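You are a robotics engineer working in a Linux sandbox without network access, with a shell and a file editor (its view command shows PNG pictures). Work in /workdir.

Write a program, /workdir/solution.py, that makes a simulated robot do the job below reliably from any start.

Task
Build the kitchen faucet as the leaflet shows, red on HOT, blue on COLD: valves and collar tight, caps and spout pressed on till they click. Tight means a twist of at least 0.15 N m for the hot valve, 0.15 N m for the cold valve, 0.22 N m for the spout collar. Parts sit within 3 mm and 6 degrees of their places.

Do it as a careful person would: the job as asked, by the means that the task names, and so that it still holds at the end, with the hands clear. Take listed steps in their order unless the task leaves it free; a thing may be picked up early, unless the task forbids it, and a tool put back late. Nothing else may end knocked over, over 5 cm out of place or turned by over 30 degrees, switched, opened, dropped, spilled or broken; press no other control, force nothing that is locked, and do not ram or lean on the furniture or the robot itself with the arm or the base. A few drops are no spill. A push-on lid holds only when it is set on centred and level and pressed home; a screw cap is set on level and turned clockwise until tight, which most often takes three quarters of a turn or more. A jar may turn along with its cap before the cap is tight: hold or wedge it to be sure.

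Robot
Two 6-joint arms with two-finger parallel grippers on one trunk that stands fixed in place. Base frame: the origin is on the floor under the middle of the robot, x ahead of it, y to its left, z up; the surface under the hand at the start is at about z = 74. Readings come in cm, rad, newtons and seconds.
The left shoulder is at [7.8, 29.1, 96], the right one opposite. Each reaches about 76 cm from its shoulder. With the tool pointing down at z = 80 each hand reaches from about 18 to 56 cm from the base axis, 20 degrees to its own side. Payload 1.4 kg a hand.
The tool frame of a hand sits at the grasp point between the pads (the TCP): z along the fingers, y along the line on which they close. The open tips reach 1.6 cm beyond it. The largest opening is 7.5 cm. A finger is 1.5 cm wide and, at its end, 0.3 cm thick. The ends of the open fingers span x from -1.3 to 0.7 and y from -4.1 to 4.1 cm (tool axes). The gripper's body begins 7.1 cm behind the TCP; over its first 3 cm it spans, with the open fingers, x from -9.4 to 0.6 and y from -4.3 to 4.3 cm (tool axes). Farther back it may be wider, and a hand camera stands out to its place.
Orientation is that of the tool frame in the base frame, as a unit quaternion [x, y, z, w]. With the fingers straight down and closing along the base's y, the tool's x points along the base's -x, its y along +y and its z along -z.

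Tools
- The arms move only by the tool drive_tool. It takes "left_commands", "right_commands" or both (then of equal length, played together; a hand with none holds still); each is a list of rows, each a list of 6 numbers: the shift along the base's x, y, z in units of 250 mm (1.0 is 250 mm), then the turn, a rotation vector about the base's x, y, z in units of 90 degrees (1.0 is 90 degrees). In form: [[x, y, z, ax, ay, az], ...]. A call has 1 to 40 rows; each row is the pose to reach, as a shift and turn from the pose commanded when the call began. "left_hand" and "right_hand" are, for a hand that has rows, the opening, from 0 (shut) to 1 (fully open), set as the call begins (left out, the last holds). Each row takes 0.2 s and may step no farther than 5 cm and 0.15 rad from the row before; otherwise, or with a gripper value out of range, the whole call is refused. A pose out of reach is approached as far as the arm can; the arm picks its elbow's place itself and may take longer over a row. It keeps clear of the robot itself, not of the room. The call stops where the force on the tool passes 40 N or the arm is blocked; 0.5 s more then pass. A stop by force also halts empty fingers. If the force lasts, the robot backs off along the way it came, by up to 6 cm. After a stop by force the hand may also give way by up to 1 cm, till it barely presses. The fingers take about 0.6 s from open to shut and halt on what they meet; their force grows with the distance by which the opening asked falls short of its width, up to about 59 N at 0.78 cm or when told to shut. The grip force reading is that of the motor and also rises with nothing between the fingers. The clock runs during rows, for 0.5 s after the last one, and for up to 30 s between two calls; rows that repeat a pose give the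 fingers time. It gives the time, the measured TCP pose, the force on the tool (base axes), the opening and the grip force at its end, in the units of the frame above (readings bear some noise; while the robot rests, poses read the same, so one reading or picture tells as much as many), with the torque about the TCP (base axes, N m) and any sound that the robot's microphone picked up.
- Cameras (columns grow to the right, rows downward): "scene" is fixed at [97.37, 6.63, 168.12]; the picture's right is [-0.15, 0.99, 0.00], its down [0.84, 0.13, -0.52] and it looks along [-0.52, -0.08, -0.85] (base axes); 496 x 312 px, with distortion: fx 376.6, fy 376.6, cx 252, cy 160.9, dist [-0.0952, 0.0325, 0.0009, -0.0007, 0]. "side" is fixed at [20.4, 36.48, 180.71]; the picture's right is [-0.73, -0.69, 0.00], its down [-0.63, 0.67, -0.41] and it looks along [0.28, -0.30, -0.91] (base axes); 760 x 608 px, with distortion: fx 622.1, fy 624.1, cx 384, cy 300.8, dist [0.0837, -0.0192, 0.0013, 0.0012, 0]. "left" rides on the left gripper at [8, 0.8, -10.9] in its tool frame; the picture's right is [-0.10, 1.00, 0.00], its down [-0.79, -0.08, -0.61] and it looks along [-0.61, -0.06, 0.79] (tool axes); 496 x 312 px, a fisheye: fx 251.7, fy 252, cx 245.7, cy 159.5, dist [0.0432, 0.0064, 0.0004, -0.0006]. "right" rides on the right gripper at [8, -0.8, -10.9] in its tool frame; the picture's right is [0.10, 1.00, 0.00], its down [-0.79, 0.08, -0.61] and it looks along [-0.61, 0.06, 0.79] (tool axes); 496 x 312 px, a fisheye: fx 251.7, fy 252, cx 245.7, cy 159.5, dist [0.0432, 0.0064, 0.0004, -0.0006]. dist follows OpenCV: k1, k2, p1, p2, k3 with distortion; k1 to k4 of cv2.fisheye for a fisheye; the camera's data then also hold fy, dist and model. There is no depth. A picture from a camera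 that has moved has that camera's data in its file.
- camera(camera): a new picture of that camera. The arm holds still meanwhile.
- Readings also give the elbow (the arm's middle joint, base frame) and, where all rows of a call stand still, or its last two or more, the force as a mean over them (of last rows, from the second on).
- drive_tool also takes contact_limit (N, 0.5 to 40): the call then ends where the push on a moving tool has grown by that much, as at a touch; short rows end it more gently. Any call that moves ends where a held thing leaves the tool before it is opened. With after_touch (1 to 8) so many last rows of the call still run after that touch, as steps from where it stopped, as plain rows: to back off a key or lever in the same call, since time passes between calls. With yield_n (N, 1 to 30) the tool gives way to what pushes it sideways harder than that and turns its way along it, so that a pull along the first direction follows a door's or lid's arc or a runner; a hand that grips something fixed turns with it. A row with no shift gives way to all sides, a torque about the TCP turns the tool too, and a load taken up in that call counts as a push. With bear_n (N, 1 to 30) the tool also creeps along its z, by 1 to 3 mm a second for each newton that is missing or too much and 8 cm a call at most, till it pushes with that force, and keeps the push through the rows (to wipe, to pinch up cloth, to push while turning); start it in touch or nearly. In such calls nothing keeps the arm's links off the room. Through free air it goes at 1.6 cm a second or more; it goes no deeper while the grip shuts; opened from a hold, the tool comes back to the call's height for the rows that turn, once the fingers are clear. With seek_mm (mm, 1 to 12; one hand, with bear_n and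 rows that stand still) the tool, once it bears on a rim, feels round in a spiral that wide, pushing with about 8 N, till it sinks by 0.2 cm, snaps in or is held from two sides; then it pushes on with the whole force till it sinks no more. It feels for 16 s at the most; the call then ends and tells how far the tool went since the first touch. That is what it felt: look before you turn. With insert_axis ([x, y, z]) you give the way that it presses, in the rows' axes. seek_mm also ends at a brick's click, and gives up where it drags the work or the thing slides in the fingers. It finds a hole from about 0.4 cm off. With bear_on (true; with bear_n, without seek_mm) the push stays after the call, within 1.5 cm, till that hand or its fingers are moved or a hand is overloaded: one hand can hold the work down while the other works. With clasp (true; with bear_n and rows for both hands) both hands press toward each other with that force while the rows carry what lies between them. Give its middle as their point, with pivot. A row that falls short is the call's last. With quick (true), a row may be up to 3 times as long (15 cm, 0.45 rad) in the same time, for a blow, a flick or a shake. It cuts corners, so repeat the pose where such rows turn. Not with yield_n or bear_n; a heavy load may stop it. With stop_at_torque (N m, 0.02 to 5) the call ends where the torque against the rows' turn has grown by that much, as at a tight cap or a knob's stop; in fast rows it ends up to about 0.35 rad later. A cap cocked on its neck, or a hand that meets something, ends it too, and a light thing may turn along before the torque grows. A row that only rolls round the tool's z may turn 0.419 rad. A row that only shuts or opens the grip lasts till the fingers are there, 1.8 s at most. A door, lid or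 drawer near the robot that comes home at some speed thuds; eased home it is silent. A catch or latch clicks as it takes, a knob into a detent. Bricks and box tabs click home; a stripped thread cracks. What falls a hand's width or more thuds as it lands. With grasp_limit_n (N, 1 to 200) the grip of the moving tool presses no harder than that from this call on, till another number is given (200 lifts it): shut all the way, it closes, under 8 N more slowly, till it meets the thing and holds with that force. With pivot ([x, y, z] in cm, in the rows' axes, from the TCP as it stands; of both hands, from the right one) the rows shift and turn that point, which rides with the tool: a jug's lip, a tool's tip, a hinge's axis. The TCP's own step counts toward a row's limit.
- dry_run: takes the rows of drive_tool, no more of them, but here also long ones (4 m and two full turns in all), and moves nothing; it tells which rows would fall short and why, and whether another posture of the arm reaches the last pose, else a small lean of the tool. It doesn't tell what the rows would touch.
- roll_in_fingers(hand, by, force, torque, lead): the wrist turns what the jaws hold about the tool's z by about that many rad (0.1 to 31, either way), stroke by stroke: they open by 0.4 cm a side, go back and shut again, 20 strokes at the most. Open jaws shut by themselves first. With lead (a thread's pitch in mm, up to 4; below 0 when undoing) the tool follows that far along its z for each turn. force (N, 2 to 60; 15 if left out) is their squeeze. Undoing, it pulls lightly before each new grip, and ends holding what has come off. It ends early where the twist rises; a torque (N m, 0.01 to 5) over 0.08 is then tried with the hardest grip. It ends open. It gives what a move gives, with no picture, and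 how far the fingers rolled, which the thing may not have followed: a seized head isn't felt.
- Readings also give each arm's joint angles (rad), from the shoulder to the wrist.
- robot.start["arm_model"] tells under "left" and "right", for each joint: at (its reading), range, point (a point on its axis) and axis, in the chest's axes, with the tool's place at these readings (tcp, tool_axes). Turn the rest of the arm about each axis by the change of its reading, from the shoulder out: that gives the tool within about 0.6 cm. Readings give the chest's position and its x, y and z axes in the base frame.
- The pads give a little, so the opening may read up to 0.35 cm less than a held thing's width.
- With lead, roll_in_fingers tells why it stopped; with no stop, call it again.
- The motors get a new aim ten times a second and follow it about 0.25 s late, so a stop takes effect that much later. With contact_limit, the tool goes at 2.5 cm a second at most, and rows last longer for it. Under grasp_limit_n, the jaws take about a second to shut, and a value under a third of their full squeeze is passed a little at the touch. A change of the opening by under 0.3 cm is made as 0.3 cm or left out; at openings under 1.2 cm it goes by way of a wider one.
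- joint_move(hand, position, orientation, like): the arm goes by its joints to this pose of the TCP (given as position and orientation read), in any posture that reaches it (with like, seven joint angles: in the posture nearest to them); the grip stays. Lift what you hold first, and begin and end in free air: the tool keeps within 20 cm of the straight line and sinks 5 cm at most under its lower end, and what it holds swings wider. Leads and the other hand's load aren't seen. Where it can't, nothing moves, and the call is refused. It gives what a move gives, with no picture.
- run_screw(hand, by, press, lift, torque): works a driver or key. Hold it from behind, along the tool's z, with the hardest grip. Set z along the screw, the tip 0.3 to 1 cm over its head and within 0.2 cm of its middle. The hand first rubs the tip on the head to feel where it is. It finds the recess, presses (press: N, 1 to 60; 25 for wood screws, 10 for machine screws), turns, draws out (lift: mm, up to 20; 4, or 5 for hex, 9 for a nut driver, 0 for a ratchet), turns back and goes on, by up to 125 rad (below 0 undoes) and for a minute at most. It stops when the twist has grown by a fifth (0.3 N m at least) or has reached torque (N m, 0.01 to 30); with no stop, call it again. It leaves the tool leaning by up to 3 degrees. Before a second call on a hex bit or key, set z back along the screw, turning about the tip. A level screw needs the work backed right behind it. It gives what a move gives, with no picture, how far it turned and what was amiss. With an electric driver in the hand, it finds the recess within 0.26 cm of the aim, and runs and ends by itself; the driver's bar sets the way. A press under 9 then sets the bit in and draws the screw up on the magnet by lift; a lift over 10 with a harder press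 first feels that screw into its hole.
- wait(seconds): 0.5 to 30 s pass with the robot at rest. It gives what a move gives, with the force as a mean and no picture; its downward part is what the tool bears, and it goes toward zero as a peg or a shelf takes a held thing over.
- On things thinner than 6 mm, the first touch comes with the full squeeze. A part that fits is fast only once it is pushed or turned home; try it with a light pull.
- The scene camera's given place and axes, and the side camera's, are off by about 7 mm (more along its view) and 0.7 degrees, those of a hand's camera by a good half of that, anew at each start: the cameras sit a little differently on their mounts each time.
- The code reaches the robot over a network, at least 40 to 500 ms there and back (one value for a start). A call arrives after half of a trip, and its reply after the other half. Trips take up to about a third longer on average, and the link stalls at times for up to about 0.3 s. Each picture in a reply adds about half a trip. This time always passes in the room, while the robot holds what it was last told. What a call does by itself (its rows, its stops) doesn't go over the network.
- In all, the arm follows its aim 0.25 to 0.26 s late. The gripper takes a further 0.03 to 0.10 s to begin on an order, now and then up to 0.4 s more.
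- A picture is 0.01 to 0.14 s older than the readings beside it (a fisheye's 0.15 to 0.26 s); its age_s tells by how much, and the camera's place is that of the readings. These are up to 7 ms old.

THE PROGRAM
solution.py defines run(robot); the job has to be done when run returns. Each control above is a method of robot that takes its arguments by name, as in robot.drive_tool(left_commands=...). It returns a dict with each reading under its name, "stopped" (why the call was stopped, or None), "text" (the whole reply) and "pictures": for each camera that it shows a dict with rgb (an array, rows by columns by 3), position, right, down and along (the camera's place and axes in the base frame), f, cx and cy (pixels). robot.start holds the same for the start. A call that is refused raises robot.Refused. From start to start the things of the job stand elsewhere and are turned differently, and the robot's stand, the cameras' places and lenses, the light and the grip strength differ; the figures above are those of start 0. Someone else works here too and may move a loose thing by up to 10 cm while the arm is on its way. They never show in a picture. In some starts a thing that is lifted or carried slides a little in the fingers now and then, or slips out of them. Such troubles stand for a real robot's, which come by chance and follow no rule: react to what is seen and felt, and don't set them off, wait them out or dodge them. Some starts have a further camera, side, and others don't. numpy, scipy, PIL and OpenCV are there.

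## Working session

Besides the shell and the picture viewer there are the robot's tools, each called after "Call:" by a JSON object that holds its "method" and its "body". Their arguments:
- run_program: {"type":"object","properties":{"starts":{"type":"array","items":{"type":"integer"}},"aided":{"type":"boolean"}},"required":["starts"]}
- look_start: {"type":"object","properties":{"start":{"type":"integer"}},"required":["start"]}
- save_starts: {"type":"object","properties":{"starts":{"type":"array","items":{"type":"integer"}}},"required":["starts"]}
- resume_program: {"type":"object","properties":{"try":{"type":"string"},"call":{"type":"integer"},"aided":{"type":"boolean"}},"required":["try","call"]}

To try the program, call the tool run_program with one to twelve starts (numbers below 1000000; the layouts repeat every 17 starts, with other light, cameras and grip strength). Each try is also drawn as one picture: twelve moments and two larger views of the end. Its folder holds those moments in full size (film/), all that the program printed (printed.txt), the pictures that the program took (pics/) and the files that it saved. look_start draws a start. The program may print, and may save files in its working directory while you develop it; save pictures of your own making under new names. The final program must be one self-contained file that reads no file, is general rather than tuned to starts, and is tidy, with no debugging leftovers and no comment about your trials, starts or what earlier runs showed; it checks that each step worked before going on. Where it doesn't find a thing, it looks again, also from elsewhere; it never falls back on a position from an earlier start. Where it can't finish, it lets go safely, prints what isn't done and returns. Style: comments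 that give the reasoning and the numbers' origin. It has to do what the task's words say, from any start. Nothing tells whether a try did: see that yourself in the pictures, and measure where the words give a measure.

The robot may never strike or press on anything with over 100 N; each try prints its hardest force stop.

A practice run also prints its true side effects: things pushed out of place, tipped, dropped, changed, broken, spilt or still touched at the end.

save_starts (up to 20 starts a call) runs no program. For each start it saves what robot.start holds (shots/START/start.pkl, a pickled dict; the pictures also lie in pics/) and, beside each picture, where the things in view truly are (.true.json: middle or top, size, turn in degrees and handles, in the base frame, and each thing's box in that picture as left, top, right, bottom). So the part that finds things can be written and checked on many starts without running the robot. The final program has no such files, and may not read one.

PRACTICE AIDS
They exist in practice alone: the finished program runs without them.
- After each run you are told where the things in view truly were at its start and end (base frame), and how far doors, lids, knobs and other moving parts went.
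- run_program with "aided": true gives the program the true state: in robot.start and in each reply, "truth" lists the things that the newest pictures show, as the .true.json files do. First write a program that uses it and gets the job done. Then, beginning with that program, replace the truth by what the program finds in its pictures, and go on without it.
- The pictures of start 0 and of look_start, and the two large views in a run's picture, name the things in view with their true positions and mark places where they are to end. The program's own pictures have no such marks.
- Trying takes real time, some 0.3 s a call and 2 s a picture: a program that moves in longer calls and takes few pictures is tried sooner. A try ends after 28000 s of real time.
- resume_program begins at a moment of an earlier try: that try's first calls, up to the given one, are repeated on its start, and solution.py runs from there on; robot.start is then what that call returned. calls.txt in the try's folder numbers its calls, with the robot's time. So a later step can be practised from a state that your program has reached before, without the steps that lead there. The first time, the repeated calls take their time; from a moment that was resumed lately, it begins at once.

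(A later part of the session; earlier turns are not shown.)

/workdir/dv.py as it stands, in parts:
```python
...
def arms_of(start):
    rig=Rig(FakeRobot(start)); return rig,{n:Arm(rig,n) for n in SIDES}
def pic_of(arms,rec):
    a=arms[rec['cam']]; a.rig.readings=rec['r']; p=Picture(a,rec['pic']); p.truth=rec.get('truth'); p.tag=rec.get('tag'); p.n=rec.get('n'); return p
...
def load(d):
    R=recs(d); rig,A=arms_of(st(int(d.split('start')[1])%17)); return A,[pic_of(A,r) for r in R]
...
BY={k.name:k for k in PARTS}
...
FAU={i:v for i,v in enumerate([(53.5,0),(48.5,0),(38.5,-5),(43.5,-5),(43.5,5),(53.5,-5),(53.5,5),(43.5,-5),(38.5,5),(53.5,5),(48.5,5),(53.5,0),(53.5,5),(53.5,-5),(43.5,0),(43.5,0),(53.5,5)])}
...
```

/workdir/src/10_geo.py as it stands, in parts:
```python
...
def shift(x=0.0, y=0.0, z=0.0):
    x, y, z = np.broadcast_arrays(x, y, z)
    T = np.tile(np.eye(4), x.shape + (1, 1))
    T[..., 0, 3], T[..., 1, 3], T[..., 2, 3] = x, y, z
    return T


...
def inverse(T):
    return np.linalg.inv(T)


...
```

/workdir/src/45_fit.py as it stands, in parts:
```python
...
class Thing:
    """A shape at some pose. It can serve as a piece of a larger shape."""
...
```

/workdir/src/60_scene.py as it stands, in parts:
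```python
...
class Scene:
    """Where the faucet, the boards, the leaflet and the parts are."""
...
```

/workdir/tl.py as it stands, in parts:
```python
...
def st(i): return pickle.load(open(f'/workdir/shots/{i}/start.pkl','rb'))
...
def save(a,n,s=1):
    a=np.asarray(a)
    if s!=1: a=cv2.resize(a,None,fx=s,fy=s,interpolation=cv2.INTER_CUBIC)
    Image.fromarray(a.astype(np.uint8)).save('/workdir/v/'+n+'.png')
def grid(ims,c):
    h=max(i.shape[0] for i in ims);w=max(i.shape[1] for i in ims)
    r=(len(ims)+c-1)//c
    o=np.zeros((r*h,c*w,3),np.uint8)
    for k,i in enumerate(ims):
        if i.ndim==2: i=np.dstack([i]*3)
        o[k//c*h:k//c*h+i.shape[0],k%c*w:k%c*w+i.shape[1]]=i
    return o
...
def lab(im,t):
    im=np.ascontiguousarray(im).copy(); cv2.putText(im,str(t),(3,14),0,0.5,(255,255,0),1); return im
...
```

```bash
cd /workdir && cut -c1-330 runs/019_start3/log.txt | head -70; echo; cut -c1-330 runs/019_start4/log.txt | head -90; ls runs/019_start3 | head -20; ls runs/019_start3/film; cat dv.py
```

```text
[59 78s] survey 28 faucet [-0.66  0.14] True missing [] cpu 44
[59 78s] loose [('shroud', np.float64(1.19)), ('seal', np.float64(1.13)), ('handle', np.float64(1.07)), ('washer', np.float64(0.99)), ('hot cap', np.float64(0.99)), ('handle', np.float64(0.98)), ('shroud', np.float64(0.94)), ('collar', np.float64(0.88)), ('cold cap', np.float64(0.87)), ('spout', np.float64(0.85)), ('hot valve', 
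[59 78s] STEP hot washer
[59 78s]    next_move left grip 0 cost 0.6 tilt 0>0 from [30.31 26.19 75.57] rest None
[63 116s]    inspect pic 30 1.02 [(0.57, 85), (0.59, 88)] moved [ 0.28 -0.17 -0.28] err [ 0.02  0.01 -0.11] tilt 0/0 true [31.3, 25.9, 75.4] yaw 54.0
[63 116s]    next_move left grip 0 cost 0.6 tilt 0>0 from [30.59 26.02 75.29] rest None
[69 127s]    take pic 31 width 0.47 force 56.9 hold [0.04 0.   2.64]
[75 134s]    measure pic 34 play [0.03, 0.03] off [-0.21 -0.03] z 82.01 hold [ 0.19 -0.02  2.37] w 0.47 [[(0.33, 79), (0.38, 45)], [(0.34, 75), (0.37, 45)]] err [-0.02  0.03  0.11] tilt 0/1 true [43.3, 5.1, 83.3] yaw 99.0
[83 140s]    measure pic 36 play [0.03, 0.03] off [0.01 0.04] z 80.63 hold [0.2  0.02 2.46] w 0.47 [[(0.33, 78), (0.25, 45)], [(0.34, 78), (0.24, 45)]] err [-0.09 -0.01  0.03] tilt 0/1 true [43.6, 5.2, 82.0] yaw 99.0
[91 148s]    sink 1.33 5.0 83.09/0.0 83.04/-0.5 82.76/0.9 82.56/-0.3 82.38/-0.3 82.22/1.6 82.06/0.3 81.88/-0.1 81.76/0.3 foot [ 0.03 10.1  79.3 ]
[94 156s]    ! stopped in row 4 (left hand): the force on the tool passed its limit at 47 N (the readings are from after the stop); the commanded pose is now the measured one
[96 156s]    check pic 38 rating 0.73 [(0.45, 46)] off 0.07 askew 1 err [-0.06 -0.03  0.02] tilt 1/0 true [43.6, 5.2, 80.2] yaw 98.0
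[96 156s] STEP cold washer
[96 156s]    next_move right grip 0 cost 0.6 tilt 0>0 from [29.36  1.6  75.5 ] rest None
[101 167s]    inspect pic 40 1.02 [(0.52, 86), (0.63, 85)] moved [ 0.33 -0.08 -0.03] err [0.26 0.01 0.07] tilt 1/0 true [30.1, 1.4, 75.4] yaw 74.0
[101 167s]    next_move right grip 0 cost 0.6 tilt 1>0 from [29.69  1.52 75.47] rest None
[104 173s]    approach short 0.31
[108 178s]    take pic 41 width 0.47 force 56.9 hold [ 0.03 -0.    2.57]
[114 186s]    measure pic 44 play [0.03, 0.03] off [ 0.06 -0.27] z 82.23 hold [ 0.12 -0.04  2.28] w 0.47 [[(0.47, 65), (0.51, 37)], [(0.48, 65), (0.49, 41)]] err [-0.05 -0.01  0.23] tilt 1/0 true [43.6, -15.4, 83.4] yaw 43.0
[122 191s]    measure pic 46 play [0.03, 0.03] off [0.03 0.  ] z 80.77 hold [ 0.1  -0.09  2.32] w 0.47 [[(0.39, 62), (0.2, 38)], [(0.36, 61), (0.26, 43)]] err [-0.08 -0.05  0.17] tilt 0/1 true [43.6, -15.1, 82.0] yaw 42.0
[131 200s]    sink 1.47 5.0 83.10/0.1 83.04/-0.5 82.83/0.5 82.72/0.4 82.46/-0.2 82.29/0.5 82.12/0.0 81.95/1.3 81.76/0.7 81.64/-0.6 foot [  0.09 -10.19  79.32]
[134 208s]    ! stopped in row 4 (right hand): the force on the tool passed its limit at 54 N (the readings are from after the stop); the commanded pose is now the measured one
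[136 208s]    check pic 48 rating 1.00 [(0.64, 32)] off 0.11 askew 2 err [0.07 0.02 0.03] tilt 2/0 true [43.5, -15.1, 80.2] yaw 39.0
[136 208s] STEP hot valve
[136 208s]    next_move right grip 0 cost 2.2 tilt 53>37 from [22.11 32.64 75.45] rest None
[138 214s]    ! stopped in row 2 (right hand): the force on the tool passed its limit at 45 N (the readings are from after the stop); the commanded pose is now the measured one
[139 216s]    ! stopped in row 2 (right hand): the force on the tool passed its limit at 56 N (the readings are from after the stop); the commanded pose is now the measured one
[140 217s]    ! stopped in row 2 (right hand): the force on the tool passed its limit at 57 N (the readings are from after the stop); the commanded pose is now the measured one
[140 217s]    inspect pic 48 NOT SEEN
[141 218s]    ! stopped in row 4 (right hand): the force on the tool passed its limit at 40 N (the readings are from after the stop); the commanded pose is now the measured one
[141 218s]    search SETBACK stopped in row 4 (right hand): the force on the tool passed its limit at 40 N (the readings are from after the stop); the commanded pose is now the measured one
[141 218s] STEP hot valve
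[168 273s]    ! stopped in row 27 (right hand): the force on the tool passed its limit at 47 N (the readings are from after the stop); the commanded pose is now the measured one
[191 314s]    search pic 72 for ['hot valve'] {'away': 30.0} found [('hot valve', np.float64(1.0), array([22.1 , 32.64, 75.34]))]
[191 314s]    next_move left grip 0 cost 2.4 tilt 30>60 from [22.1  32.64 75.34] rest None
[195 329s]    inspect pic 74 1.06 [(0.49, 138), (0.6, 115)] moved [ 0.19 -0.2  -0.07] err [-0.17  0.05 -0.03] tilt 90/90 true [23.2, 32.3, 75.3] yaw -88.0
[195 329s]    next_move left grip 0 cost 2.5 tilt 30>60 from [22.29 32.44 75.27] rest None
[198 339s]    approach short 0.50
[204 345s]    take pic 75 width 0.71 force 57.2 hold [3.99 0.12 3.29]
[210 355s]    measure pic 78 play [0.03, 0.03] off [-0.6   0.16] z 82.38 hold [5.05 0.04 3.33] w 0.71 [[(0.1, 171), (0.11, 99)], [(0.27, 195), (0.28, 102)]] err [ 0.02 -0.03  0.18] tilt 2/1 true [43.0, 5.3, 85.5] yaw 178.0
[218 360s]    measure pic 80 play [0.03, 0.03] off [-0.08 -0.  ] z 81.90 hold [ 5.15 -0.01  3.26] w 0.71 [[(0.25, 197), (0.26, 101)], [(0.25, 195), (0.27, 101)]] err [-0.05  0.05  0.1 ] tilt 1/2 true [43.5, 5.1, 85.1] yaw 177.0
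[225 365s]    measure pic 82 play [0.03, 0.03] off [0.14 0.1 ] z 82.01 hold [ 5.11 -0.    3.3 ] w 0.71 [[(0.25, 197), (0.28, 101)], [(0.26, 195), (0.28, 101)]] err [0.01 0.05 0.11] tilt 1/3 true [43.6, 5.2, 85.2] yaw 177.0
[232 369s]    measure pic 84 play [0.03, 0.03] off [ 0.02 -0.01] z 81.96 hold [5.08 0.01 3.36] w 0.71 [[(0.24, 193), (0.29, 101)], [(0.24, 193), (0.29, 101)]] err [0.01 0.04 0.16] tilt 0/2 true [43.5, 5.1, 85.1] yaw 176.0
[244 382s]    sink 2.36 5.0 88.03/-0.7 87.93/0.4 87.64/0.2 87.40/-0.5 87.24/-1.0 87.06/0.3 86.90/-0.2 86.63/-0.3 86.43/-1.3 86.18/-0.2 86.13/3.0 86.12/3.2 86.10/5.9 foot [ 0.26 10.24 80.03]
[249 386s]    check pic 86 rating 0.59 [(0.25, 171), (0.37, 110)] off 0.11 askew 1 err [0.02 0.   0.11] tilt 1/0 true [43.5, 5.2, 83.3] yaw 175.0
[249 386s]    strokes left [0.26 1.05 3.14]
[252 397s]    approach short 0.60
[253 398s]    screw SETBACK the fingers met something on their way to the hot valve
[253 398s] STEP hot valve
[300 474s]    search pic 109 for ['hot valve'] {'away': 30.0} found []
[301 485s]    ! None right hand out of reach, approached as far as the arm can: row 21 (row 21: joint 4 at its end (1 is at the shoulder); short by 0.7 cm and 0.0 rad)
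[322 529s]    ! None right hand out of reach, approached as far as the arm can: row 6 (row 6: the arm can't take that pose from this posture; short by 2.0 cm and 0.017 rad)
[359 597s]    search pic 137 for ['hot valve'] {'away': 24.0} found []
[359 597s] STEP hot valve
[406 686s]    search pic 160 for ['hot valve'] {'away': 30.0} found []
[465 820s]    search pic 189 for ['hot valve'] {'away': 24.0} found []
[465 820s] STEP hot valve
[514 912s]    search pic 213 for ['hot valve'] {'away': 30.0} found []
[575 1059s]    search pic 243 for ['hot valve'] {'away': 24.0} found []
[575 1059s] END cpu 124 MB 290 pics 243

[59 92s] survey 28 faucet [-0.94  1.08] True missing [] cpu 45
[59 92s] loose [('seal', np.float64(1.21)), ('shroud', np.float64(1.11)), ('collar', np.float64(1.07)), ('handle', np.float64(1.06)), ('cold valve', np.float64(1.0)), ('spout', np.float64(0.99)), ('hot cap', np.float64(0.98)), ('shroud', np.float64(0.9)), ('hot valve', np.float64(0.86)), ('handle', np.float64(0.86)), ('cold cap'
[59 92s] STEP seal
[59 92s]    next_move left grip 0 cost 0.8 tilt 0>0 from [24.37 -2.13 74.35] rest None
[63 129s]    inspect pic 30 1.16 [(0.81, 112), (0.6, 92)] moved [ 0.12 -0.18 -0.06] err [ 0.18 -0.15  0.09] tilt 0/0 true [25.0, -2.7, 74.2] yaw -153.0
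[63 129s]    next_move left grip 0 cost 1.0 tilt 0>0 from [24.49 -2.31 74.29] rest None
[71 141s]    sink 1.00 2.5 76.30/0.3 76.17/0.2 76.13/6.6 
[74 145s]    take pic 31 width 2.81 force 1.2 hold [0.1  0.   1.96]
[80 154s]    measure pic 34 play [0.03, 0.03] off [0.06 0.18] z 81.46 hold [-0.    0.12  1.79] w 2.81 [[(0.29, 122), (0.41, 47)], [(0.31, 122), (0.4, 44)]] err [0.17 0.07 0.06] tilt 2/1 true [43.4, 5.1, 81.6] yaw -91.0
[88 161s]    measure pic 36 play [0.03, 0.03] off [-0.08 -0.15] z 81.13 hold [0.09 0.   1.8 ] w 2.81 [[(0.3, 122), (0.25, 50)], [(0.31, 122), (0.28, 49)]] err [ 0.02 -0.05  0.03] tilt 2/2 true [43.4, 4.9, 81.3] yaw -91.0
[93 166s]    measure pic 38 play [0.03, 0.03] off [-0.05  0.05] z 80.92 hold [0.15 0.02 1.93] w 2.81 [[(0.35, 121), (0.3, 49)], [(0.34, 121), (0.33, 55)]] err [ 0.06 -0.15  0.02] tilt 1/4 true [43.4, 5.2, 81.1] yaw -92.0
[98 170s]    measure pic 40 play [0.03, 0.03] off [1.09 0.06] z 80.01 hold [-0.84  0.06  3.03] w 2.81 [[(0.31, 122), (0.24, 57)], [(0.5, 91), (0.13, 44)]] err [ 1.06 -0.08 -1.09] tilt 10/5 true [43.5, 5.1, 81.3] yaw -92.0
[105 176s]    measure pic 42 play [0.03, 0.03] off [-0.08 -0.07] z 80.67 hold [-0.93 -0.1   3.23] w 2.81 [[(0.43, 129), (0.34, 66)], [(0.45, 129), (0.39, 61)]] err [ 0.92 -0.07 -1.43] tilt 1/5 true [42.5, 5.0, 82.3] yaw -92.0
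[109 182s]    sink 0.62 5.0 83.98/-0.1 83.96/0.8 83.63/-0.2 83.39/-0.3 83.33/-0.3 foot [-0.13  0.05 80.03]
[121 196s]    sink 3.00 4.0 83.39/-1.2 83.22/-1.0 83.10/-0.3 83.01/-0.1 82.90/1.4 82.70/1.1 82.62/2.6 82.55/4.0 
[125 199s]    check pic 44 rating 0.41 [(0.35, 87), (0.08, 49)] off 0.10 askew 1 err [ 0.87 -0.57 -1.28] tilt 1/55 true [42.7, 5.5, 79.9] yaw -111.0
[125 199s] STEP collar
[125 199s]    next_move left grip 0 cost 2.9 tilt 25>68 from [53.63 21.91 75.69] rest None
[132 216s]    inspect pic 47 NOT SEEN
[140 230s]    search pic 51 for ['collar'] {'near': array([53.63, 21.91, 75.69])} found []
[140 230s] STEP collar
[191 339s]    search pic 76 for ['collar'] {'away': 30.0} found [('collar', np.float64(1.16), array([57.51, 27.16, 75.8 ]))]
[191 339s]    next_move left grip 0 cost 2.3 tilt 44>45 from [57.51 27.16 75.8 ] rest None
[196 358s]    inspect pic 78 1.14 [(0.44, 222), (0.44, 212)] moved [-0.03 -0.16  0.1 ] err [-0.07 -0.02  0.2 ] tilt 87/90 true [59.1, 25.5, 75.7] yaw 177.0
[196 358s]    next_move left grip 0 cost 2.0 tilt 50>37 from [57.49 27.   75.9 ] rest None
[204 371s]    take pic 79 width 3.27 force 55.8 hold [-1.78  0.01  3.36]
[210 380s]    measure pic 82 play [0.03, 0.03] off [-0.34 -0.25] z 81.26 hold [-1.85  0.1   4.1 ] w 3.27 [[(0.33, 129), (0.36, 182)], [(0.32, 116), (0.4, 175)]] err [-0.06 -0.14  0.26] tilt 0/4 true [43.2, 4.9, 83.4] yaw 158.0
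[218 387s]    measure pic 84 play [0.03, 0.03] off [ 0.18 -0.23] z 81.06 hold [-1.92 -0.09  4.21] w 3.27 [[(0.32, 121), (0.35, 176)], [(0.35, 129), (0.34, 176)]] err [-0.14 -0.15  0.16] tilt 0/3 true [43.8, 4.9, 83.3] yaw 158.0
[225 394s]    measure pic 86 play [0.03, 0.03] off [0.18 0.18] z 81.17 hold [-2.19 -0.24  3.88] w 3.27 [[(0.38, 155), (0.36, 175)], [(0.51, 247), (0.36, 175)]] err [ 0.13 -0.16  0.26] tilt 4/3 true [43.4, 5.3, 83.3] yaw 159.0
[232 400s]    measure pic 88 play [0.03, 0.03] off [0.01 0.07] z 81.09 hold [-2.29 -0.23  3.79] w 3.27 [[(0.5, 242), (0.34, 174)], [(0.39, 160), (0.36, 173)]] err [ 0.12 -0.13  0.19] tilt 0/4 true [43.4, 5.2, 83.3] yaw 159.0
[239 406s]    measure pic 90 play [0.03, 0.03] off [-0.15 -0.02] z 81.07 hold [-2.33 -0.19  3.83] w 3.27 [[(0.48, 241), (0.36, 174)], [(0.48, 238), (0.38, 174)]] err [ 0.18 -0.12  0.17] tilt 1/4 true [43.2, 5.1, 83.3] yaw 159.0
[246 416s]    sink 2.07 5.0 85.50/2.2 85.43/1.7 85.41/2.5 85.36/4.3 85.33/4.2 85.28/6.7 85.24/6.1 85.17/8.0 foot [-0.1  -0.13 80.78]
[250 418s]    measure pic 92 play [0.03, 0.03] off [-0.22 -0.23] z 81.00 hold [-2.38 -0.16  3.97] w 3.27 [[(0.4, 161), (0.33, 172)], [(0.4, 161), (0.4, 174)]] err [ 0.08 -0.11  0.1 ] tilt 4/6 true [43.3, 5.0, 83.3] yaw 160.0
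[258 425s]    measure pic 94 play [0.03, 0.03] off [-0.1  -0.08] z 80.99 hold [-2.34 -0.15  4.08] w 3.27 [[(0.39, 151), (0.34, 174)], [(0.39, 149), (0.37, 172)]] err [ 0.12 -0.13  0.09] tilt 1/4 true [43.3, 5.1, 83.3] yaw 160.0
[265 431s]    measure pic 96 play [0.03, 0.03] off [-0.03  0.06] z 81.01 hold [-2.3  -0.22  4.06] w 3.27 [[(0.39, 155), (0.35, 173)], [(0.39, 164), (0.36, 173)]] err [ 0.06 -0.16  0.11] tilt 1/5 true [43.4, 5.2, 83.3] yaw 160.0
[272 438s]    measure pic 98 play [0.03, 0.03] off [-0.2   0.05] z 80.88 hold [-2.27 -0.16  4.15] w 3.27 [[(0.38, 155), (0.37, 173)], [(0.38, 150), (0.4, 173)]] err [ 0.14 -0.08  0.08] tilt 1/5 true [43.2, 5.1, 83.2] yaw 160.0
[279 444s]    measure pic 100 play [0.03, 0.03] off [ 0.25 -0.17] z 81.13 hold [-2.16 -0.24  4.21] w 3.27 [[(0.36, 147), (0.32, 177)], [(0.33, 125), (0.36, 176)]] err [ 0.09 -0.14  0.03] tilt 2/3 true [43.6, 5.0, 83.5] yaw 160.0
[290 458s]    sink 2.13 5.0 85.77/-1.6 85.49/-1.2 85.44/-1.1 85.40/0.4 85.37/0.7 85.26/0.4 85.19/2.1 85.08/2.1 85.04/2.2 84.99/3.6 84.98/3.5 84.92/3.9 foot [-0.16 -0.11 80.36]
[294 461s]    measure pic 102 play [0.03, 0.03] off [-0.16  0.2 ] z 80.91 hold [-2.25 -0.15  4.02] w 3.27 [[(0.4, 164), (0.35, 171)], [(0.41, 218), (0.42, 174)]] err [ 0.12 -0.01  0.2 ] tilt 3/5 true [43.3, 5.3, 83.1] yaw 160.0
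[301 467s]    measure pic 104 play [0.03, 0.03] off [0.11 0.03] z 81.10 hold [-2.25 -0.23  3.9 ] w 3.27 [[(0.51, 243), (0.35, 172)], [(0.51, 240), (0.37, 172)]] err [ 0.11 -0.21  0.2 ] tilt 1/4 true [43.5, 5.2, 83.3] yaw 161.0
[307 472s]    measure pic 106 play [0.03, 0.03] off [-0.11 -0.13] z 81.02 hold [-2.19 -0.15  4.05] w 3.27 [[(0.38, 156), (0.35, 174)], [(0.5, 245), (0.37, 176)]] err [ 0.11 -0.13  0.12] tilt 1/3 true [43.3, 5.0, 83.3] yaw 160.0
[314 478s]    measure pic 108 play [0.03, 0.03] off [-0.08  0.08] z 80.95 hold [-2.23 -0.13  4.06] w 3.27 [[(0.5, 240), (0.37, 175)], [(0.49, 219), (0.39, 173)]] err [ 0.12 -0.12  0.15] tilt 0/3 true [43.3, 5.2, 83.2] yaw 160.0
[321 484s]    measure pic 110 play [0.03, 0.03] off [0.05 0.02] z 81.10 hold [-2.24 -0.15  3.99] w 3.27 [[(0.51, 242), (0.32, 175)], [(0.47, 213), (0.34, 171)]] err [ 0.15 -0.18  0.2 ] tilt 0/3 true [43.4, 5.2, 83.3] yaw 160.0
[334 501s]    sink 2.10 5.0 85.60/-1.0 85.46/-3.1 85.30/-1.4 85.19/-1.6 85.04/-1.0 84.94/0.3 84.85/1.0 84.57/-1.3 84.49/-0.4 84.19/-1.1 84.04/1.3 84.05/1.8 84.00/2.9 83.97/4.1 foot [ 0.04 -0.27 79.5 ]
[339 505s]    check pic 112 rating 0.77 [(0.25, 221), (0.35, 175)] off 0.19 askew 1 err [-0.03 -0.12  0.12] tilt 1/0 true [43.5, 5.0, 81.8] yaw 161.0
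[339 505s]    strokes left [0.26 0.87 3.14]
[342 516s]    approach short 0.31
[345 524s]      stroke True [0.22, 0.8, 0.03] [1.6, -0.5, 0.8] 3.33 82.99
[346 526s]      stroke True [-0.11, 0.03, 0.05] [-0.6, 1.1, -0.3] 3.33 82.96
[356 547s]      stroke True [0.28, 0.81, 0.01] [1.4, -1.1, 0.2] 3.33 82.83
[357 549s]      stroke True [0.53, 0.64, 0.05] [3.4, -2.4, -0.6] 3.3 82.84
[366 569s]      stroke True [0.06, 0.66, 0.04] [3.7, -1.4, 6.1] 3.3 83.06
[367 571s]      stroke True [-0.39, -0.02, 0.0] [-1.0, 1.2, 0.8] 3.3 83.05
[374 588s]      stroke True [0.41, 0.99, 0.02] [5.5, -3.2, 6.3] 3.3 83.08
[375 590s]      stroke True [0.62, 0.72, 0.02] [4.7, -4.0, 5.3] 3.3 83.06
[383 609s]      stroke True [0.39, 0.96, 0.03] [2.7, -0.6, 0.0] 3.3 82.95
[384 610s]      stroke True [0.78, 0.82, 0.07] [1.4, -2.0, -0.1] 3.3 82.93
[392 630s]      stroke True [0.41, 0.98, 0.09] [4.4, -2.8, 4.8] 3.3 82.94
[393 631s]      stroke True [0.63, 0.76, 0.07] [3.4, -2.5, 0.3] 3.3 82.94
[401 645s]      stroke False [-0.02, -0.09, -0.21] [-1.5, 1.3, 0.2] 3.3 83.02
[405 652s]    holds_twist True need 0.47 [0.05, -0.21, 0.09, 0.34, 0.53, 0.69]
[408 655s]    screw tight True
[408 655s] STEP spout
[408 655s]    next_move right grip 0 cost 0.6 tilt 38>37 from [ 39.93 -30.39  83.48] rest None
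[413 666s]    inspect pic 114 0.90 [(0.39, 200), (0.34, 213)] moved [0.15 0.26 0.01] err [ 0.06  0.08 -0.01] tilt 1/1 true [39.9, -31.2, 83.5] yaw -75.0
[413 666s]    next_move right grip 0 cost 0.6 tilt 38>37 from [ 40.08 -30.13  83.49] rest None
[419 680s]    ! stopped in row 3 (right hand): the held thing left the tool; the commanded pose is now the measured one
[419 680s]    take SETBACK stopped in row 3 (right hand): the held thing left the tool; the commanded pose is now the measured one
[430 694s]    search pic 120 for ['spout'] {'near': array([ 40.16, -30.12,  86.4 ])} found [('spout', np.float64(0.7), array([ 40.06, -30.02,  83.37]))]
[430 694s] STEP spout
[430 694s]    next_move right grip 0 cost 0.6 tilt 39>37 from [ 40.06 -30.02  83.37] rest None
[436 710s]    inspect pic 123 NOT SEEN
[444 720s]    search pic 127 for ['spout'] {'near': array([ 40.06, -30.02,  83.37])} found []
[444 720s] STEP spout
[495 815s]    search pic 152 for ['spout'] {'away': 30.0} found []
[556 942s]    search pic 182 for ['spout'] {'away': 24.0} found []
[556 942s] STEP spout
[610 1056s]    search pic 208 for ['spout'] {'away': 30.0} found []
[673 1189s]    search pic 239 for ['spout'] {'away': 24.0} found []
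[673 1189s] STEP spout
[725 1303s]    search pic 264 for ['spout'] {'away': 30.0} found []
[790 1444s]    search pic 296 for ['spout'] {'away': 24.0} found []
[790 1444s] END cpu 167 MB 308 pics 296
calls.txt
film
film.png
log.txt
pics
printed.txt
snap0001.pkl
snap0002.pkl
snap0003.pkl
snap0004.pkl
snap0005.pkl
snap0006.pkl
snap0007.pkl
snap0008.pkl
snap0009.pkl
snap0010.pkl
snap0011.pkl
snap0012.pkl
snap0013.pkl
snap0014.pkl
00_0s.png
01_42s.png
02_71s.png
03_142s.png
04_186s.png
05_257s.png
06_323s.png
07_444s.png
08_555s.png
09_778s.png
10_912s.png
11_1059s.png
# dev helpers on top of the src modules
import glob,pickle,json,types,time,sys
from tl import st,tr,save,grid,lab,big
for _f in sorted(glob.glob('/workdir/src/*.py')): exec(compile(open(_f).read(),_f,'exec'))
np.set_printoptions(precision=2,suppress=True,linewidth=170)
class FakeRobot:
    def __init__(s,start): s.start=start
def arms_of(start):
    rig=Rig(FakeRobot(start)); return rig,{n:Arm(rig,n) for n in SIDES}
def pic_of(arms,rec):
    a=arms[rec['cam']]; a.rig.readings=rec['r']; p=Picture(a,rec['pic']); p.truth=rec.get('truth'); p.tag=rec.get('tag'); p.n=rec.get('n'); return p
def dots(im,uv,s,col=(255,0,255),r=1.0):
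    for u in ((np.asarray(uv).reshape(-1,2)+.5)*s-.5):
        if abs(u).max()<5000: cv2.circle(im,tuple(np.round(u*16).astype(int).tolist()),int(16*r),col,-1,cv2.LINE_AA,4)
def recs(d): return [pickle.load(open(f,'rb')) for f in sorted(glob.glob(glob.glob(f'/workdir/runs/{d}')[0]+'/snap*.pkl'))]
def load(d):
    R=recs(d); rig,A=arms_of(st(int(d.split('start')[1])%17)); return A,[pic_of(A,r) for r in R]
def overlay(p,pieces,pose,s=2,others=(),im=None,col=(255,0,255)):
    if im is None: im=big(p.rgb,s)
    eye=carry(inverse(pose),place_of(p.pose)); sp=3*min(25,distance(place_of(p.pose),place_of(pose)))/252
    rows=np.concatenate([q.edges(eye,sp) for q in pieces]); rows=rows[~hidden(eye,rows[:,:3],pieces)]
    P=carry(pose,rows[:,:3]); P=P[~hidden(place_of(p.pose),P,others)]; dots(im,p.project(P),s,col); return im
def crop(im,p,pt,s,h=40):
    u,v=np.round((p.project(np.array(pt,float))+.5)*s).astype(int); h=int(h*s)
    return cv2.getRectSubPix(im,(2*h,2*h),(float(u),float(v)))
def calib(A,P,start=None):
    for a in A.values(): find_fingertips(a,[p for p in P if p.arm is a and p.tag=='table'])
    f=spot_faucet([p for p in P if p.tag=='table']) if start is None else start
    S=Scene(f[0][1]); F=S.faucet
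    F.fits=[x for x in [Thing(FAUCET,g).fit(p,.7,.05) for p,g in f] if x.support>.45]; mis=calibrate(F)
    for it in range(3):
        for p in P: p.reckon()
        F.fits=[x for x in [F.fit(p,(.5,.25,.15)[it],(.025,.015,.01)[it]) for p in P] if x.support>.45 and x.count>80]; mis=calibrate(F)
    for p in P: p.reckon()
    return S,mis
def zoom(p,pieces,pose,pt,h=30,size=330,others=(),both=False):
    s=size/2/h; c=p.project(np.array(pt,float)); M=np.array([[s,0,size/2-s*c[0]],[0,s,size/2-s*c[1]]])
    im=cv2.warpAffine(p.rgb,M,(size,size),flags=cv2.INTER_CUBIC); raw=im.copy()
    if pieces:
        eye=carry(inverse(pose),place_of(p.pose)); sp=2*distance(place_of(p.pose),pt)/252
        rows=np.concatenate([q.edges(eye,sp) for q in pieces]); rows=rows[~hidden(eye,rows[:,:3],pieces)]
        P=carry(pose,rows[:,:3]); P=P[~hidden(place_of(p.pose),P,others)]; dots(im,p.project(P)@M[:,:2].T+M[:,2],1,(255,0,255),1.1)
    return np.hstack([raw,im]) if both else im
def tpose(t):
    c=t['centre']; L=t['size'][2]
    if t['tilt']>60: return shift(*c)@spin(Z,math.radians(t['yaw']))@spin(Y,math.pi/2)@shift(z=-L/2)
    return shift(c[0],c[1],t['foot_top_z'][0])@spin(Z,math.radians(t['yaw']))
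def refload(i):
    FXY,CAL=pickle.load(open('/workdir/v/ref.pkl','rb')); R=recs(f'018_start{i}'); rig,A=arms_of(st(i))
    for h in A: A[h].errors=CAL[i][h]
    return shift(*FXY[i]),A,[pic_of(A,r) for r in R]
def mosaic(P,T,hx,hy,z,k=.1,pw=8):
    x,y=np.meshgrid(np.arange(hx,-hx,-k),np.arange(hy,-hy,-k),indexing='ij'); Q=carry(T,np.dstack([x,y,0*x+z])); num=den=0
    for p in P:
        uv=p.project(Q); w=sample(p.free,uv)*(30/np.linalg.norm(Q-place_of(p.pose),axis=-1))**pw; num=num+sample(p.smooth,uv)*w[...,None]; den=den+w
    return (num/(den[...,None]+1e-6)).astype(np.uint8)
def truths(P):
    out=[]
    for p in P:
        for t in p.truth or []:
            if not any(o['name']==t['name'] and distance(o['centre'],t['centre'])<1 for o in out): out.append(t)
    return out
KN={'jumper washer':WASHER,'hot valve':HOT_VALVE,'cold valve':COLD_VALVE,'valve shroud':SHROUD,'cross handle':HANDLE,'hot index cap':HOT_CAP,'cold index cap':COLD_CAP,'spout seal':SEAL,'spout collar':COLLAR,'swan neck spout':SPOUT}
BY={k.name:k for k in PARTS}
def detload(i):
    E,F,sb,vb,lf,L=pickle.load(open(f'/workdir/v/det{i}.pkl','rb')); R=[r for r in recs(f'018_start{i}') if r['tag']!='narrow']; rig,A=arms_of(st(i))
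    for h in A: A[h].errors,A[h].fingertips=E[h]
    S=Scene(F); S.spout_board,S.valve_board,S.leaflet=sb,vb,lf; S.loose=[Thing(BY[n],T) for n,T,r in L]
    S.G=F@inverse(shift(*pickle.load(open('/workdir/v/ref.pkl','rb'))[0][i]))
    return S,A,[pic_of(A,r) for r in R]
def show(q,h=None,size=240,n=3,both=False):
    return [lab(zoom(f.picture,q.shape.pieces,f.pose,q.middle,h=h or 1.25*q.shape.size*252/distance(place_of(f.picture.pose),q.middle),size=size,others=f.picture.own_hand,both=both),f'{q.shape.name} {f.support:.2f}') for f in q.fits[:n]]
FAU={i:v for i,v in enumerate([(53.5,0),(48.5,0),(38.5,-5),(43.5,-5),(43.5,5),(53.5,-5),(53.5,5),(43.5,-5),(38.5,5),(53.5,5),(48.5,5),(53.5,0),(53.5,5),(53.5,-5),(43.5,0),(43.5,0),(53.5,5)])}
def true_thing(t):
    k=KN[t['name']]; c=np.array(t['centre'])
    if k is SPOUT: return Thing(k,shift(*c[:2],c[2]-8.55)@spin(Z,math.radians(t['yaw']+90))@shift(5.5))
    tilt=math.radians(t['tilt']); R=spin(Z,math.radians(t['yaw']))@spin(Y,tilt)
    return Thing(k,shift(*c)@R@shift(*-k.middle))
def true_scene(i):
    rig,A=arms_of(st(i)); S=Scene(shift(*FAU[i])); T=tr(i)
    if i<12:
        D,_,P=detload(i); Gi=inverse(D.G); S.leaflet=Gi@D.leaflet; S.spout_board=Gi@D.spout_board; S.valve_board=Gi@D.valve_board
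        for t in truths(P):
            if not any(o['name']==t['name'] and distance(o['centre'],t['centre'])<1 for o in T): T.append(t)
    else:
        S.leaflet=shift(FAU[i][0]+18,FAU[i][1]+5)
        for t in T:
            if t['name']=='valve board': S.valve_board=shift(*t['centre'][:2])@spin(Z,math.radians(t['yaw']+90))
            if 'swan' in t['name']: S.spout_board=raised(true_thing(t).pose,-75)@inverse(SOCKET); S.spout_board[2,3]=0
    S.loose=[true_thing(t) for t in T if t['name'] in KN]
    if i<12:
        for q in S.loose:
            c=[o for o in D.loose if o.shape is q.shape and distance(carry(Gi,o.middle),q.middle)<1.3]
            if c and (not upright(q.pose) or q.shape is SEAL): q.pose=shift(*(q.middle-carry(Gi,c[0].middle)))@Gi@c[0].pose
    return S,A
```

```bash
cd /workdir && sed -n 90,97p runs/019_start3/calls.txt | cut -c1-400; sed -n 130,142p runs/019_start3/calls.txt | cut -c1-400; python3 - <<E
import pickle
for n in (35,36,37,38,45,46,47,48,49):
    r=pickle.load(open(f'runs/019_start3/snap{n:04d}.pkl','rb')); q=r['r']
    print(n,r['cam'],r['tag'],r['call'],q['clock'],'L',q['left_position'],q['left_force'],q['left_gripper_width'],'R',q['right_position'],q['right_force'],q['right_gripper_width'])
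E
```

```text
90 147.2 s drive_tool
91 148.2 s drive_tool
92 149.0 s drive_tool
93 154.8 s drive_tool
94 156.1 s drive_tool
95 156.2 s camera
96 156.4 s camera
97 160.6 s drive_tool
130 199.5 s drive_tool
131 200.5 s drive_tool
132 201.3 s drive_tool
133 207.1 s drive_tool
134 208.3 s drive_tool
135 208.4 s camera
136 208.6 s camera
137 213.3 s drive_tool
138 214.5 s drive_tool
139 215.7 s drive_tool
140 216.9 s drive_tool
141 218.2 s drive_tool
142 220.8 s drive_tool
35 left measure 82 139.7 L [43.65, 4.81, 82.94] [-0.8, 1.6, 0.0] 0.47 R [35.81, -10.6, 91.0] [-0.1, -0.3, 0.6] 7.5
36 right measure 83 139.7 L [43.65, 4.81, 82.94] [-0.8, 1.6, 0.0] 0.47 R [35.81, -10.6, 91.0] [-0.1, -0.3, 0.6] 7.5
37 left check 95 156.1 L [43.62, 4.74, 81.82] [2.0, -3.1, -2.8] 0.99 R [35.83, -10.57, 91.04] [-0.5, -0.2, 0.1] 7.5
38 right check 96 156.1 L [43.62, 4.74, 81.82] [2.0, -3.1, -2.8] 0.99 R [35.83, -10.57, 91.04] [-0.5, -0.2, 0.1] 7.5
45 right measure 121 191.1 L [41.37, -3.43, 89.73] [0.4, -0.1, 0.1] 7.47 R [43.45, -14.98, 82.91] [0.1, -0.8, 0.1] 0.47
46 left measure 122 191.1 L [41.37, -3.43, 89.73] [0.4, -0.1, 0.1] 7.47 R [43.45, -14.98, 82.91] [0.1, -0.8, 0.1] 0.47
47 right check 135 208.3 L [41.33, -3.42, 89.68] [0.0, 0.3, -0.4] 7.47 R [43.51, -15.14, 81.68] [3.7, 1.7, -2.8] 1.02
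48 left check 136 208.3 L [41.33, -3.42, 89.68] [0.0, 0.3, -0.4] 7.47 R [43.51, -15.14, 81.68] [3.7, 1.7, -2.8] 1.02
49 right search 143 220.8 L [25.91, 33.06, 103.38] [-0.3, 0.4, 0.8] 7.47 R [43.09, -30.4, 94.49] [2.6, -0.6, 0.3] 7.47
```

View /workdir/runs/019_start3/film.png

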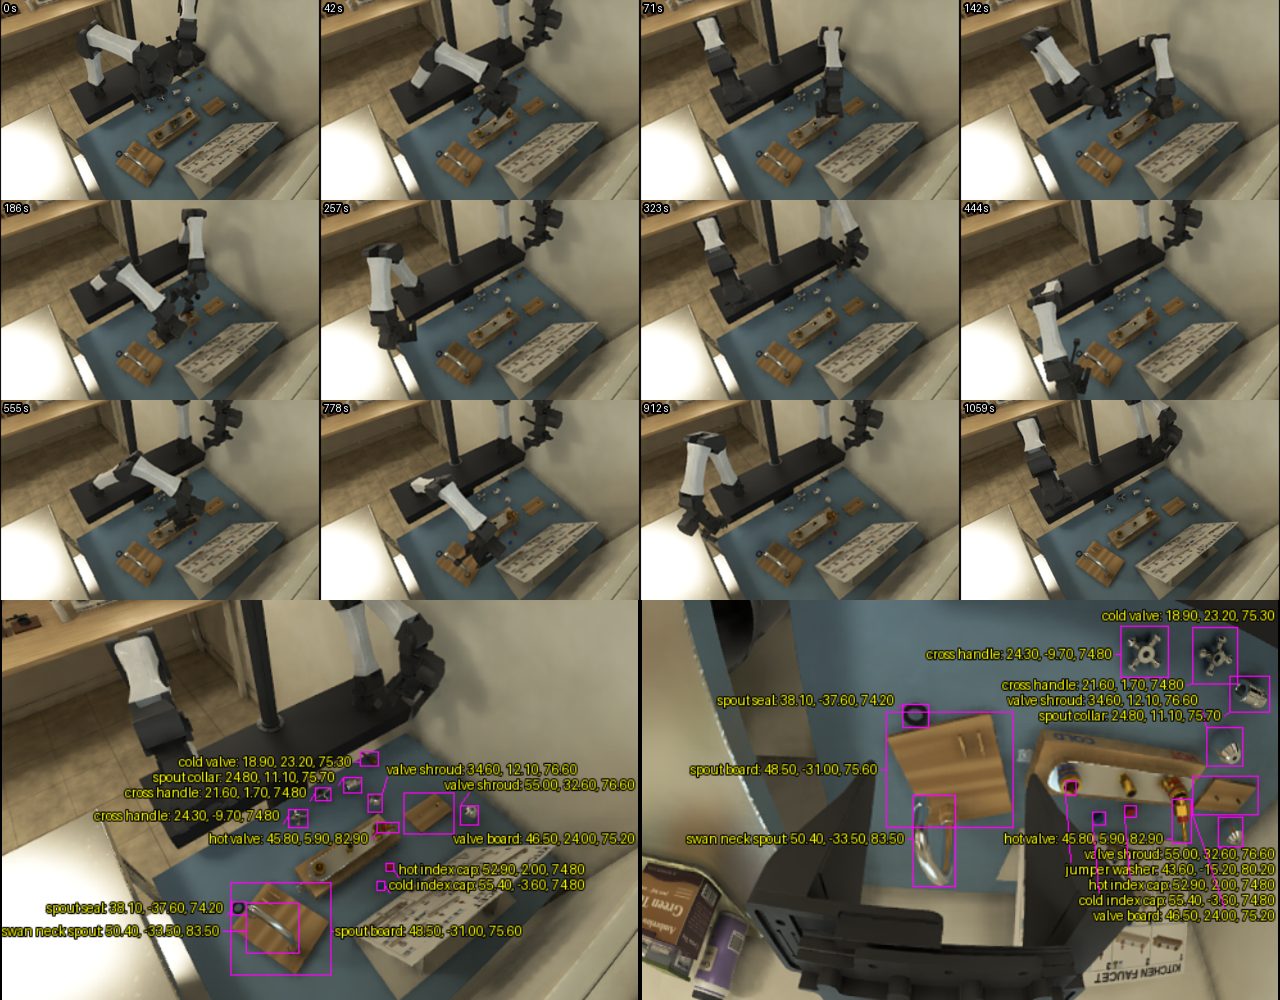

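```bash
cd /workdir && cat >> dv.py <<'E'
def snap(run,n):
    "picture n of a harness run, with the state it was taken in"
    d=glob.glob(f'/workdir/runs/{run}')[0]; r=pickle.load(open(f'{d}/snap{n:04d}.pkl','rb')); r['pic']['rgb']=cv2.imdecode(r['pic']['rgb'],1)
    i=int(d.split('start')[1]); s=st(i%17)
    if i>=17 and os.path.exists(d+'/start.pkl'): s=pickle.load(open(d+'/start.pkl','rb'))
    rig,A=arms_of(s); D=r['state']
    for h in A: A[h].errors,A[h].fingertips=D['cal'][h]; A[h].held=D['held'][h] and Thing(BY[D['held'][h][0]],D['held'][h][1])
    p=pic_of(A,r); p.A=A; p.r=r['r']; p.call=r['call']; p.S=None
    if D['scene']:
        F,sb,vb,lf,L,B,h=D['scene']; S=p.S=Scene(F); S.spout_board,S.valve_board,S.leaflet,S.hot_is_left=sb,vb,lf,h
        S.loose=[Thing(BY[n],T) for n,T in L]; S.built=[Thing(BY[n],T) for n,T in B]; p.G=F@inverse(shift(*FAU[i%17]))
    return p
def sheet(run,ns,name='s',cols=4,s=1):
    ims=[]
    for n in ns:
        p=snap(run,n); ims.append(lab(cv2.resize(p.rgb,None,fx=s,fy=s,interpolation=cv2.INTER_AREA if s<1 else cv2.INTER_CUBIC),f'{n} {p.arm.name} {p.tag} {p.r["clock"]:.0f}'))
    save(name,grid(ims,cols))
import os
E
cat tl.py | head -40; python3 - <<E
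from dv import *
sheet('019_start4',[113,114,115,116,117,118,119,120,121,122,123,124],cols=3,s=.9)
for n in range(113,300,1):
    r=pickle.load(open(f'runs/019_start4/snap{n:04d}.pkl','rb'))
    t=[(t['name'],t['centre'],t['yaw'],t['tilt']) for t in r['truth'] or [] if 'swan' in t['name'] or 'board' in t['name'] and 'spout' in t['name']]
    if t and t!=globals().get('last'): print(n,r['r']['clock'],t); last=t
E
```

```text
import pickle,json,numpy as np,cv2,glob,os
from PIL import Image
def st(i): return pickle.load(open(f'/workdir/shots/{i}/start.pkl','rb'))
def tr(i):
    out=[]
    for f in sorted(glob.glob(f'/workdir/shots/{i}/pics/*.true.json')):
        for t in json.load(open(f))['things']:
            if not any(o['name']==t['name'] and o['centre']==t['centre'] for o in out): out.append(t)
    return out
def save(a,n,s=1):
    a=np.asarray(a)
    if s!=1: a=cv2.resize(a,None,fx=s,fy=s,interpolation=cv2.INTER_CUBIC)
    Image.fromarray(a.astype(np.uint8)).save('/workdir/v/'+n+'.png')
def grid(ims,c):
    h=max(i.shape[0] for i in ims);w=max(i.shape[1] for i in ims)
    r=(len(ims)+c-1)//c
    o=np.zeros((r*h,c*w,3),np.uint8)
    for k,i in enumerate(ims):
        if i.ndim==2: i=np.dstack([i]*3)
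        o[k//c*h:k//c*h+i.shape[0],k%c*w:k%c*w+i.shape[1]]=i
    return o
import sys; sys.path.insert(0,'/workdir/dev')
def snaps(run):
    d=glob.glob(f'/workdir/runs/{run}*')[0]
    return [pickle.load(open(f,'rb')) for f in sorted(glob.glob(d+'/snap*.pkl'))]
def lab(im,t):
    im=np.ascontiguousarray(im).copy(); cv2.putText(im,str(t),(3,14),0,0.5,(255,255,0),1); return im
from base import *
def draw(im,cam,P,s,col=(255,0,255),line=False):
    uv=(cam.proj(P)+0.5)*s-0.5
    if line: cv2.polylines(im,[np.round(uv*16).astype(np.int32)],False,col,1,cv2.LINE_AA,4)
    else:
        for u in uv.reshape(-1,2): cv2.circle(im,tuple(np.round(u*16).astype(int).tolist()),24,col,-1,cv2.LINE_AA,4)
def big(im,s): return cv2.resize(im,None,fx=s,fy=s,interpolation=cv2.INTER_CUBIC)
def circ(c,r,n=40): 
    a=np.linspace(0,2*np.pi,n); return np.array(c)+r*np.c_[np.cos(a),np.sin(a),0*a]
def ortho(c,z,x0,x1,y0,y1,k):
    y,x=np.meshgrid(np.arange(y1,y0,-1/k),np.arange(x1,x0,-1/k))
    uv=c.proj(np.dstack([x,y,0*x+z])).astype(np.float32); return cv2.remap(c.rgb,uv[...,0],uv[...,1],cv2.INTER_CUBIC)
def sheet(run,c=4,crop=(20,220,120,370),k=1.5,sel=None,name='g1'):Traceback (most recent call last):
  File "<stdin>", line 2, in <module>
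  File "/workdir/dv.py", line 112, in sheet
    save(name,grid(ims,cols))
    ~~~~^^^^^^^^^^^^^^^^^^^^^
  File "/workdir/tl.py", line 13, in save
    Image.fromarray(a.astype(np.uint8)).save('/workdir/v/'+n+'.png')
                    ~~~~~~~~^^^^^^^^^^
ValueError: invalid literal for int() with base 10: np.str_('s')
```

```bash
cd /workdir && sed -i 's/save(name,grid(ims,cols))/save(grid(ims,cols),name)/' dv.py; python3 - <<E
from dv import *
sheet('019_start4',[113,114,115,116,117,118,119,120,121,122,123,124],cols=3,s=.9)
for n in range(113,296,1):
    r=pickle.load(open(f'runs/019_start4/snap{n:04d}.pkl','rb'))
    t=[(t['name'],t['centre'],t['yaw'],t['tilt']) for t in r['truth'] or [] if 'swan' in t['name'] or 'board' in t['name'] and 'spout' in t['name']]
    if t and t!=globals().get('last'): print(n,r['r']['clock'],t); last=t
E
```

```text
113 661.5 [('swan neck spout', [39.9, -31.2, 83.5], -75.0, 1), ('spout board', [38.3, -28.5, 75.6], -75.0, 0)]
116 683.8 [('swan neck spout', [39.6, -31.0, 83.7], -75.0, 2), ('spout board', [38.2, -28.4, 75.6], -75.0, 0)]
117 685.7 [('swan neck spout', [39.6, -30.9, 83.8], -76.0, 2), ('spout board', [38.1, -28.4, 75.6], -75.0, 0)]
119 691.3 [('swan neck spout', [22.4, -21.6, 83.7], -76.0, 2), ('spout board', [21.0, -19.4, 75.6], -73.0, 0)]
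120 694.4 [('swan neck spout', [22.5, -21.5, 83.7], -78.0, 2), ('spout board', [21.0, -19.4, 75.6], -73.0, 0)]
121 700.7 [('swan neck spout', [22.5, -21.5, 83.6], -78.0, 2), ('spout board', [21.0, -19.4, 75.6], -73.0, 0)]
126 718.5 [('swan neck spout', [22.5, -21.5, 83.6], -78.0, 1), ('spout board', [21.0, -19.4, 75.6], -73.0, 0)]
127 720.0 [('swan neck spout', [22.5, -21.4, 83.5], -78.0, 1), ('spout board', [21.0, -19.4, 75.6], -73.0, 0)]
129 727.8 [('swan neck spout', [22.5, -21.4, 83.5], -79.0, 1), ('spout board', [21.0, -19.4, 75.6], -73.0, 0)]
132 738.8 [('swan neck spout', [22.5, -21.4, 83.4], -79.0, 1), ('spout board', [21.0, -19.4, 75.6], -73.0, 0)]
134 745.5 [('swan neck spout', [19.7, -33.4, 83.5], -153.0, 2), ('spout board', [20.7, -31.3, 75.6], -142.0, 0)]
135 749.9 [('swan neck spout', [19.7, -33.2, 83.4], -152.0, 2), ('spout board', [20.7, -31.3, 75.6], -142.0, 0)]
178 927.5 [('swan neck spout', [19.7, -33.2, 83.4], -152.0, 2)]
179 930.5 [('swan neck spout', [19.7, -33.2, 83.4], -152.0, 2), ('spout board', [20.7, -31.3, 75.6], -142.0, 0)]
189 974.8 [('swan neck spout', [19.7, -33.3, 83.5], -153.0, 2), ('spout board', [20.7, -31.4, 75.6], -142.0, 0)]
190 978.9 [('swan neck spout', [19.7, -33.2, 83.4], -153.0, 2), ('spout board', [20.7, -31.4, 75.6], -142.0, 0)]
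235 1173.8 [('swan neck spout', [19.7, -33.2, 83.4], -153.0, 2)]
236 1176.6 [('swan neck spout', [19.7, -33.2, 83.4], -153.0, 2), ('spout board', [20.7, -31.4, 75.6], -142.0, 0)]
246 1222.0 [('swan neck spout', [19.6, -33.4, 83.5], -154.0, 2), ('spout board', [20.7, -31.4, 75.6], -142.0, 0)]
247 1226.3 [('swan neck spout', [19.6, -33.2, 83.4], -153.0, 2), ('spout board', [20.7, -31.4, 75.6], -142.0, 0)]
291 1424.1 [('swan neck spout', [19.6, -33.2, 83.4], -153.0, 2)]
292 1427.0 [('swan neck spout', [19.6, -33.2, 83.4], -153.0, 2), ('spout board', [20.7, -31.4, 75.6], -142.0, 0)]
```

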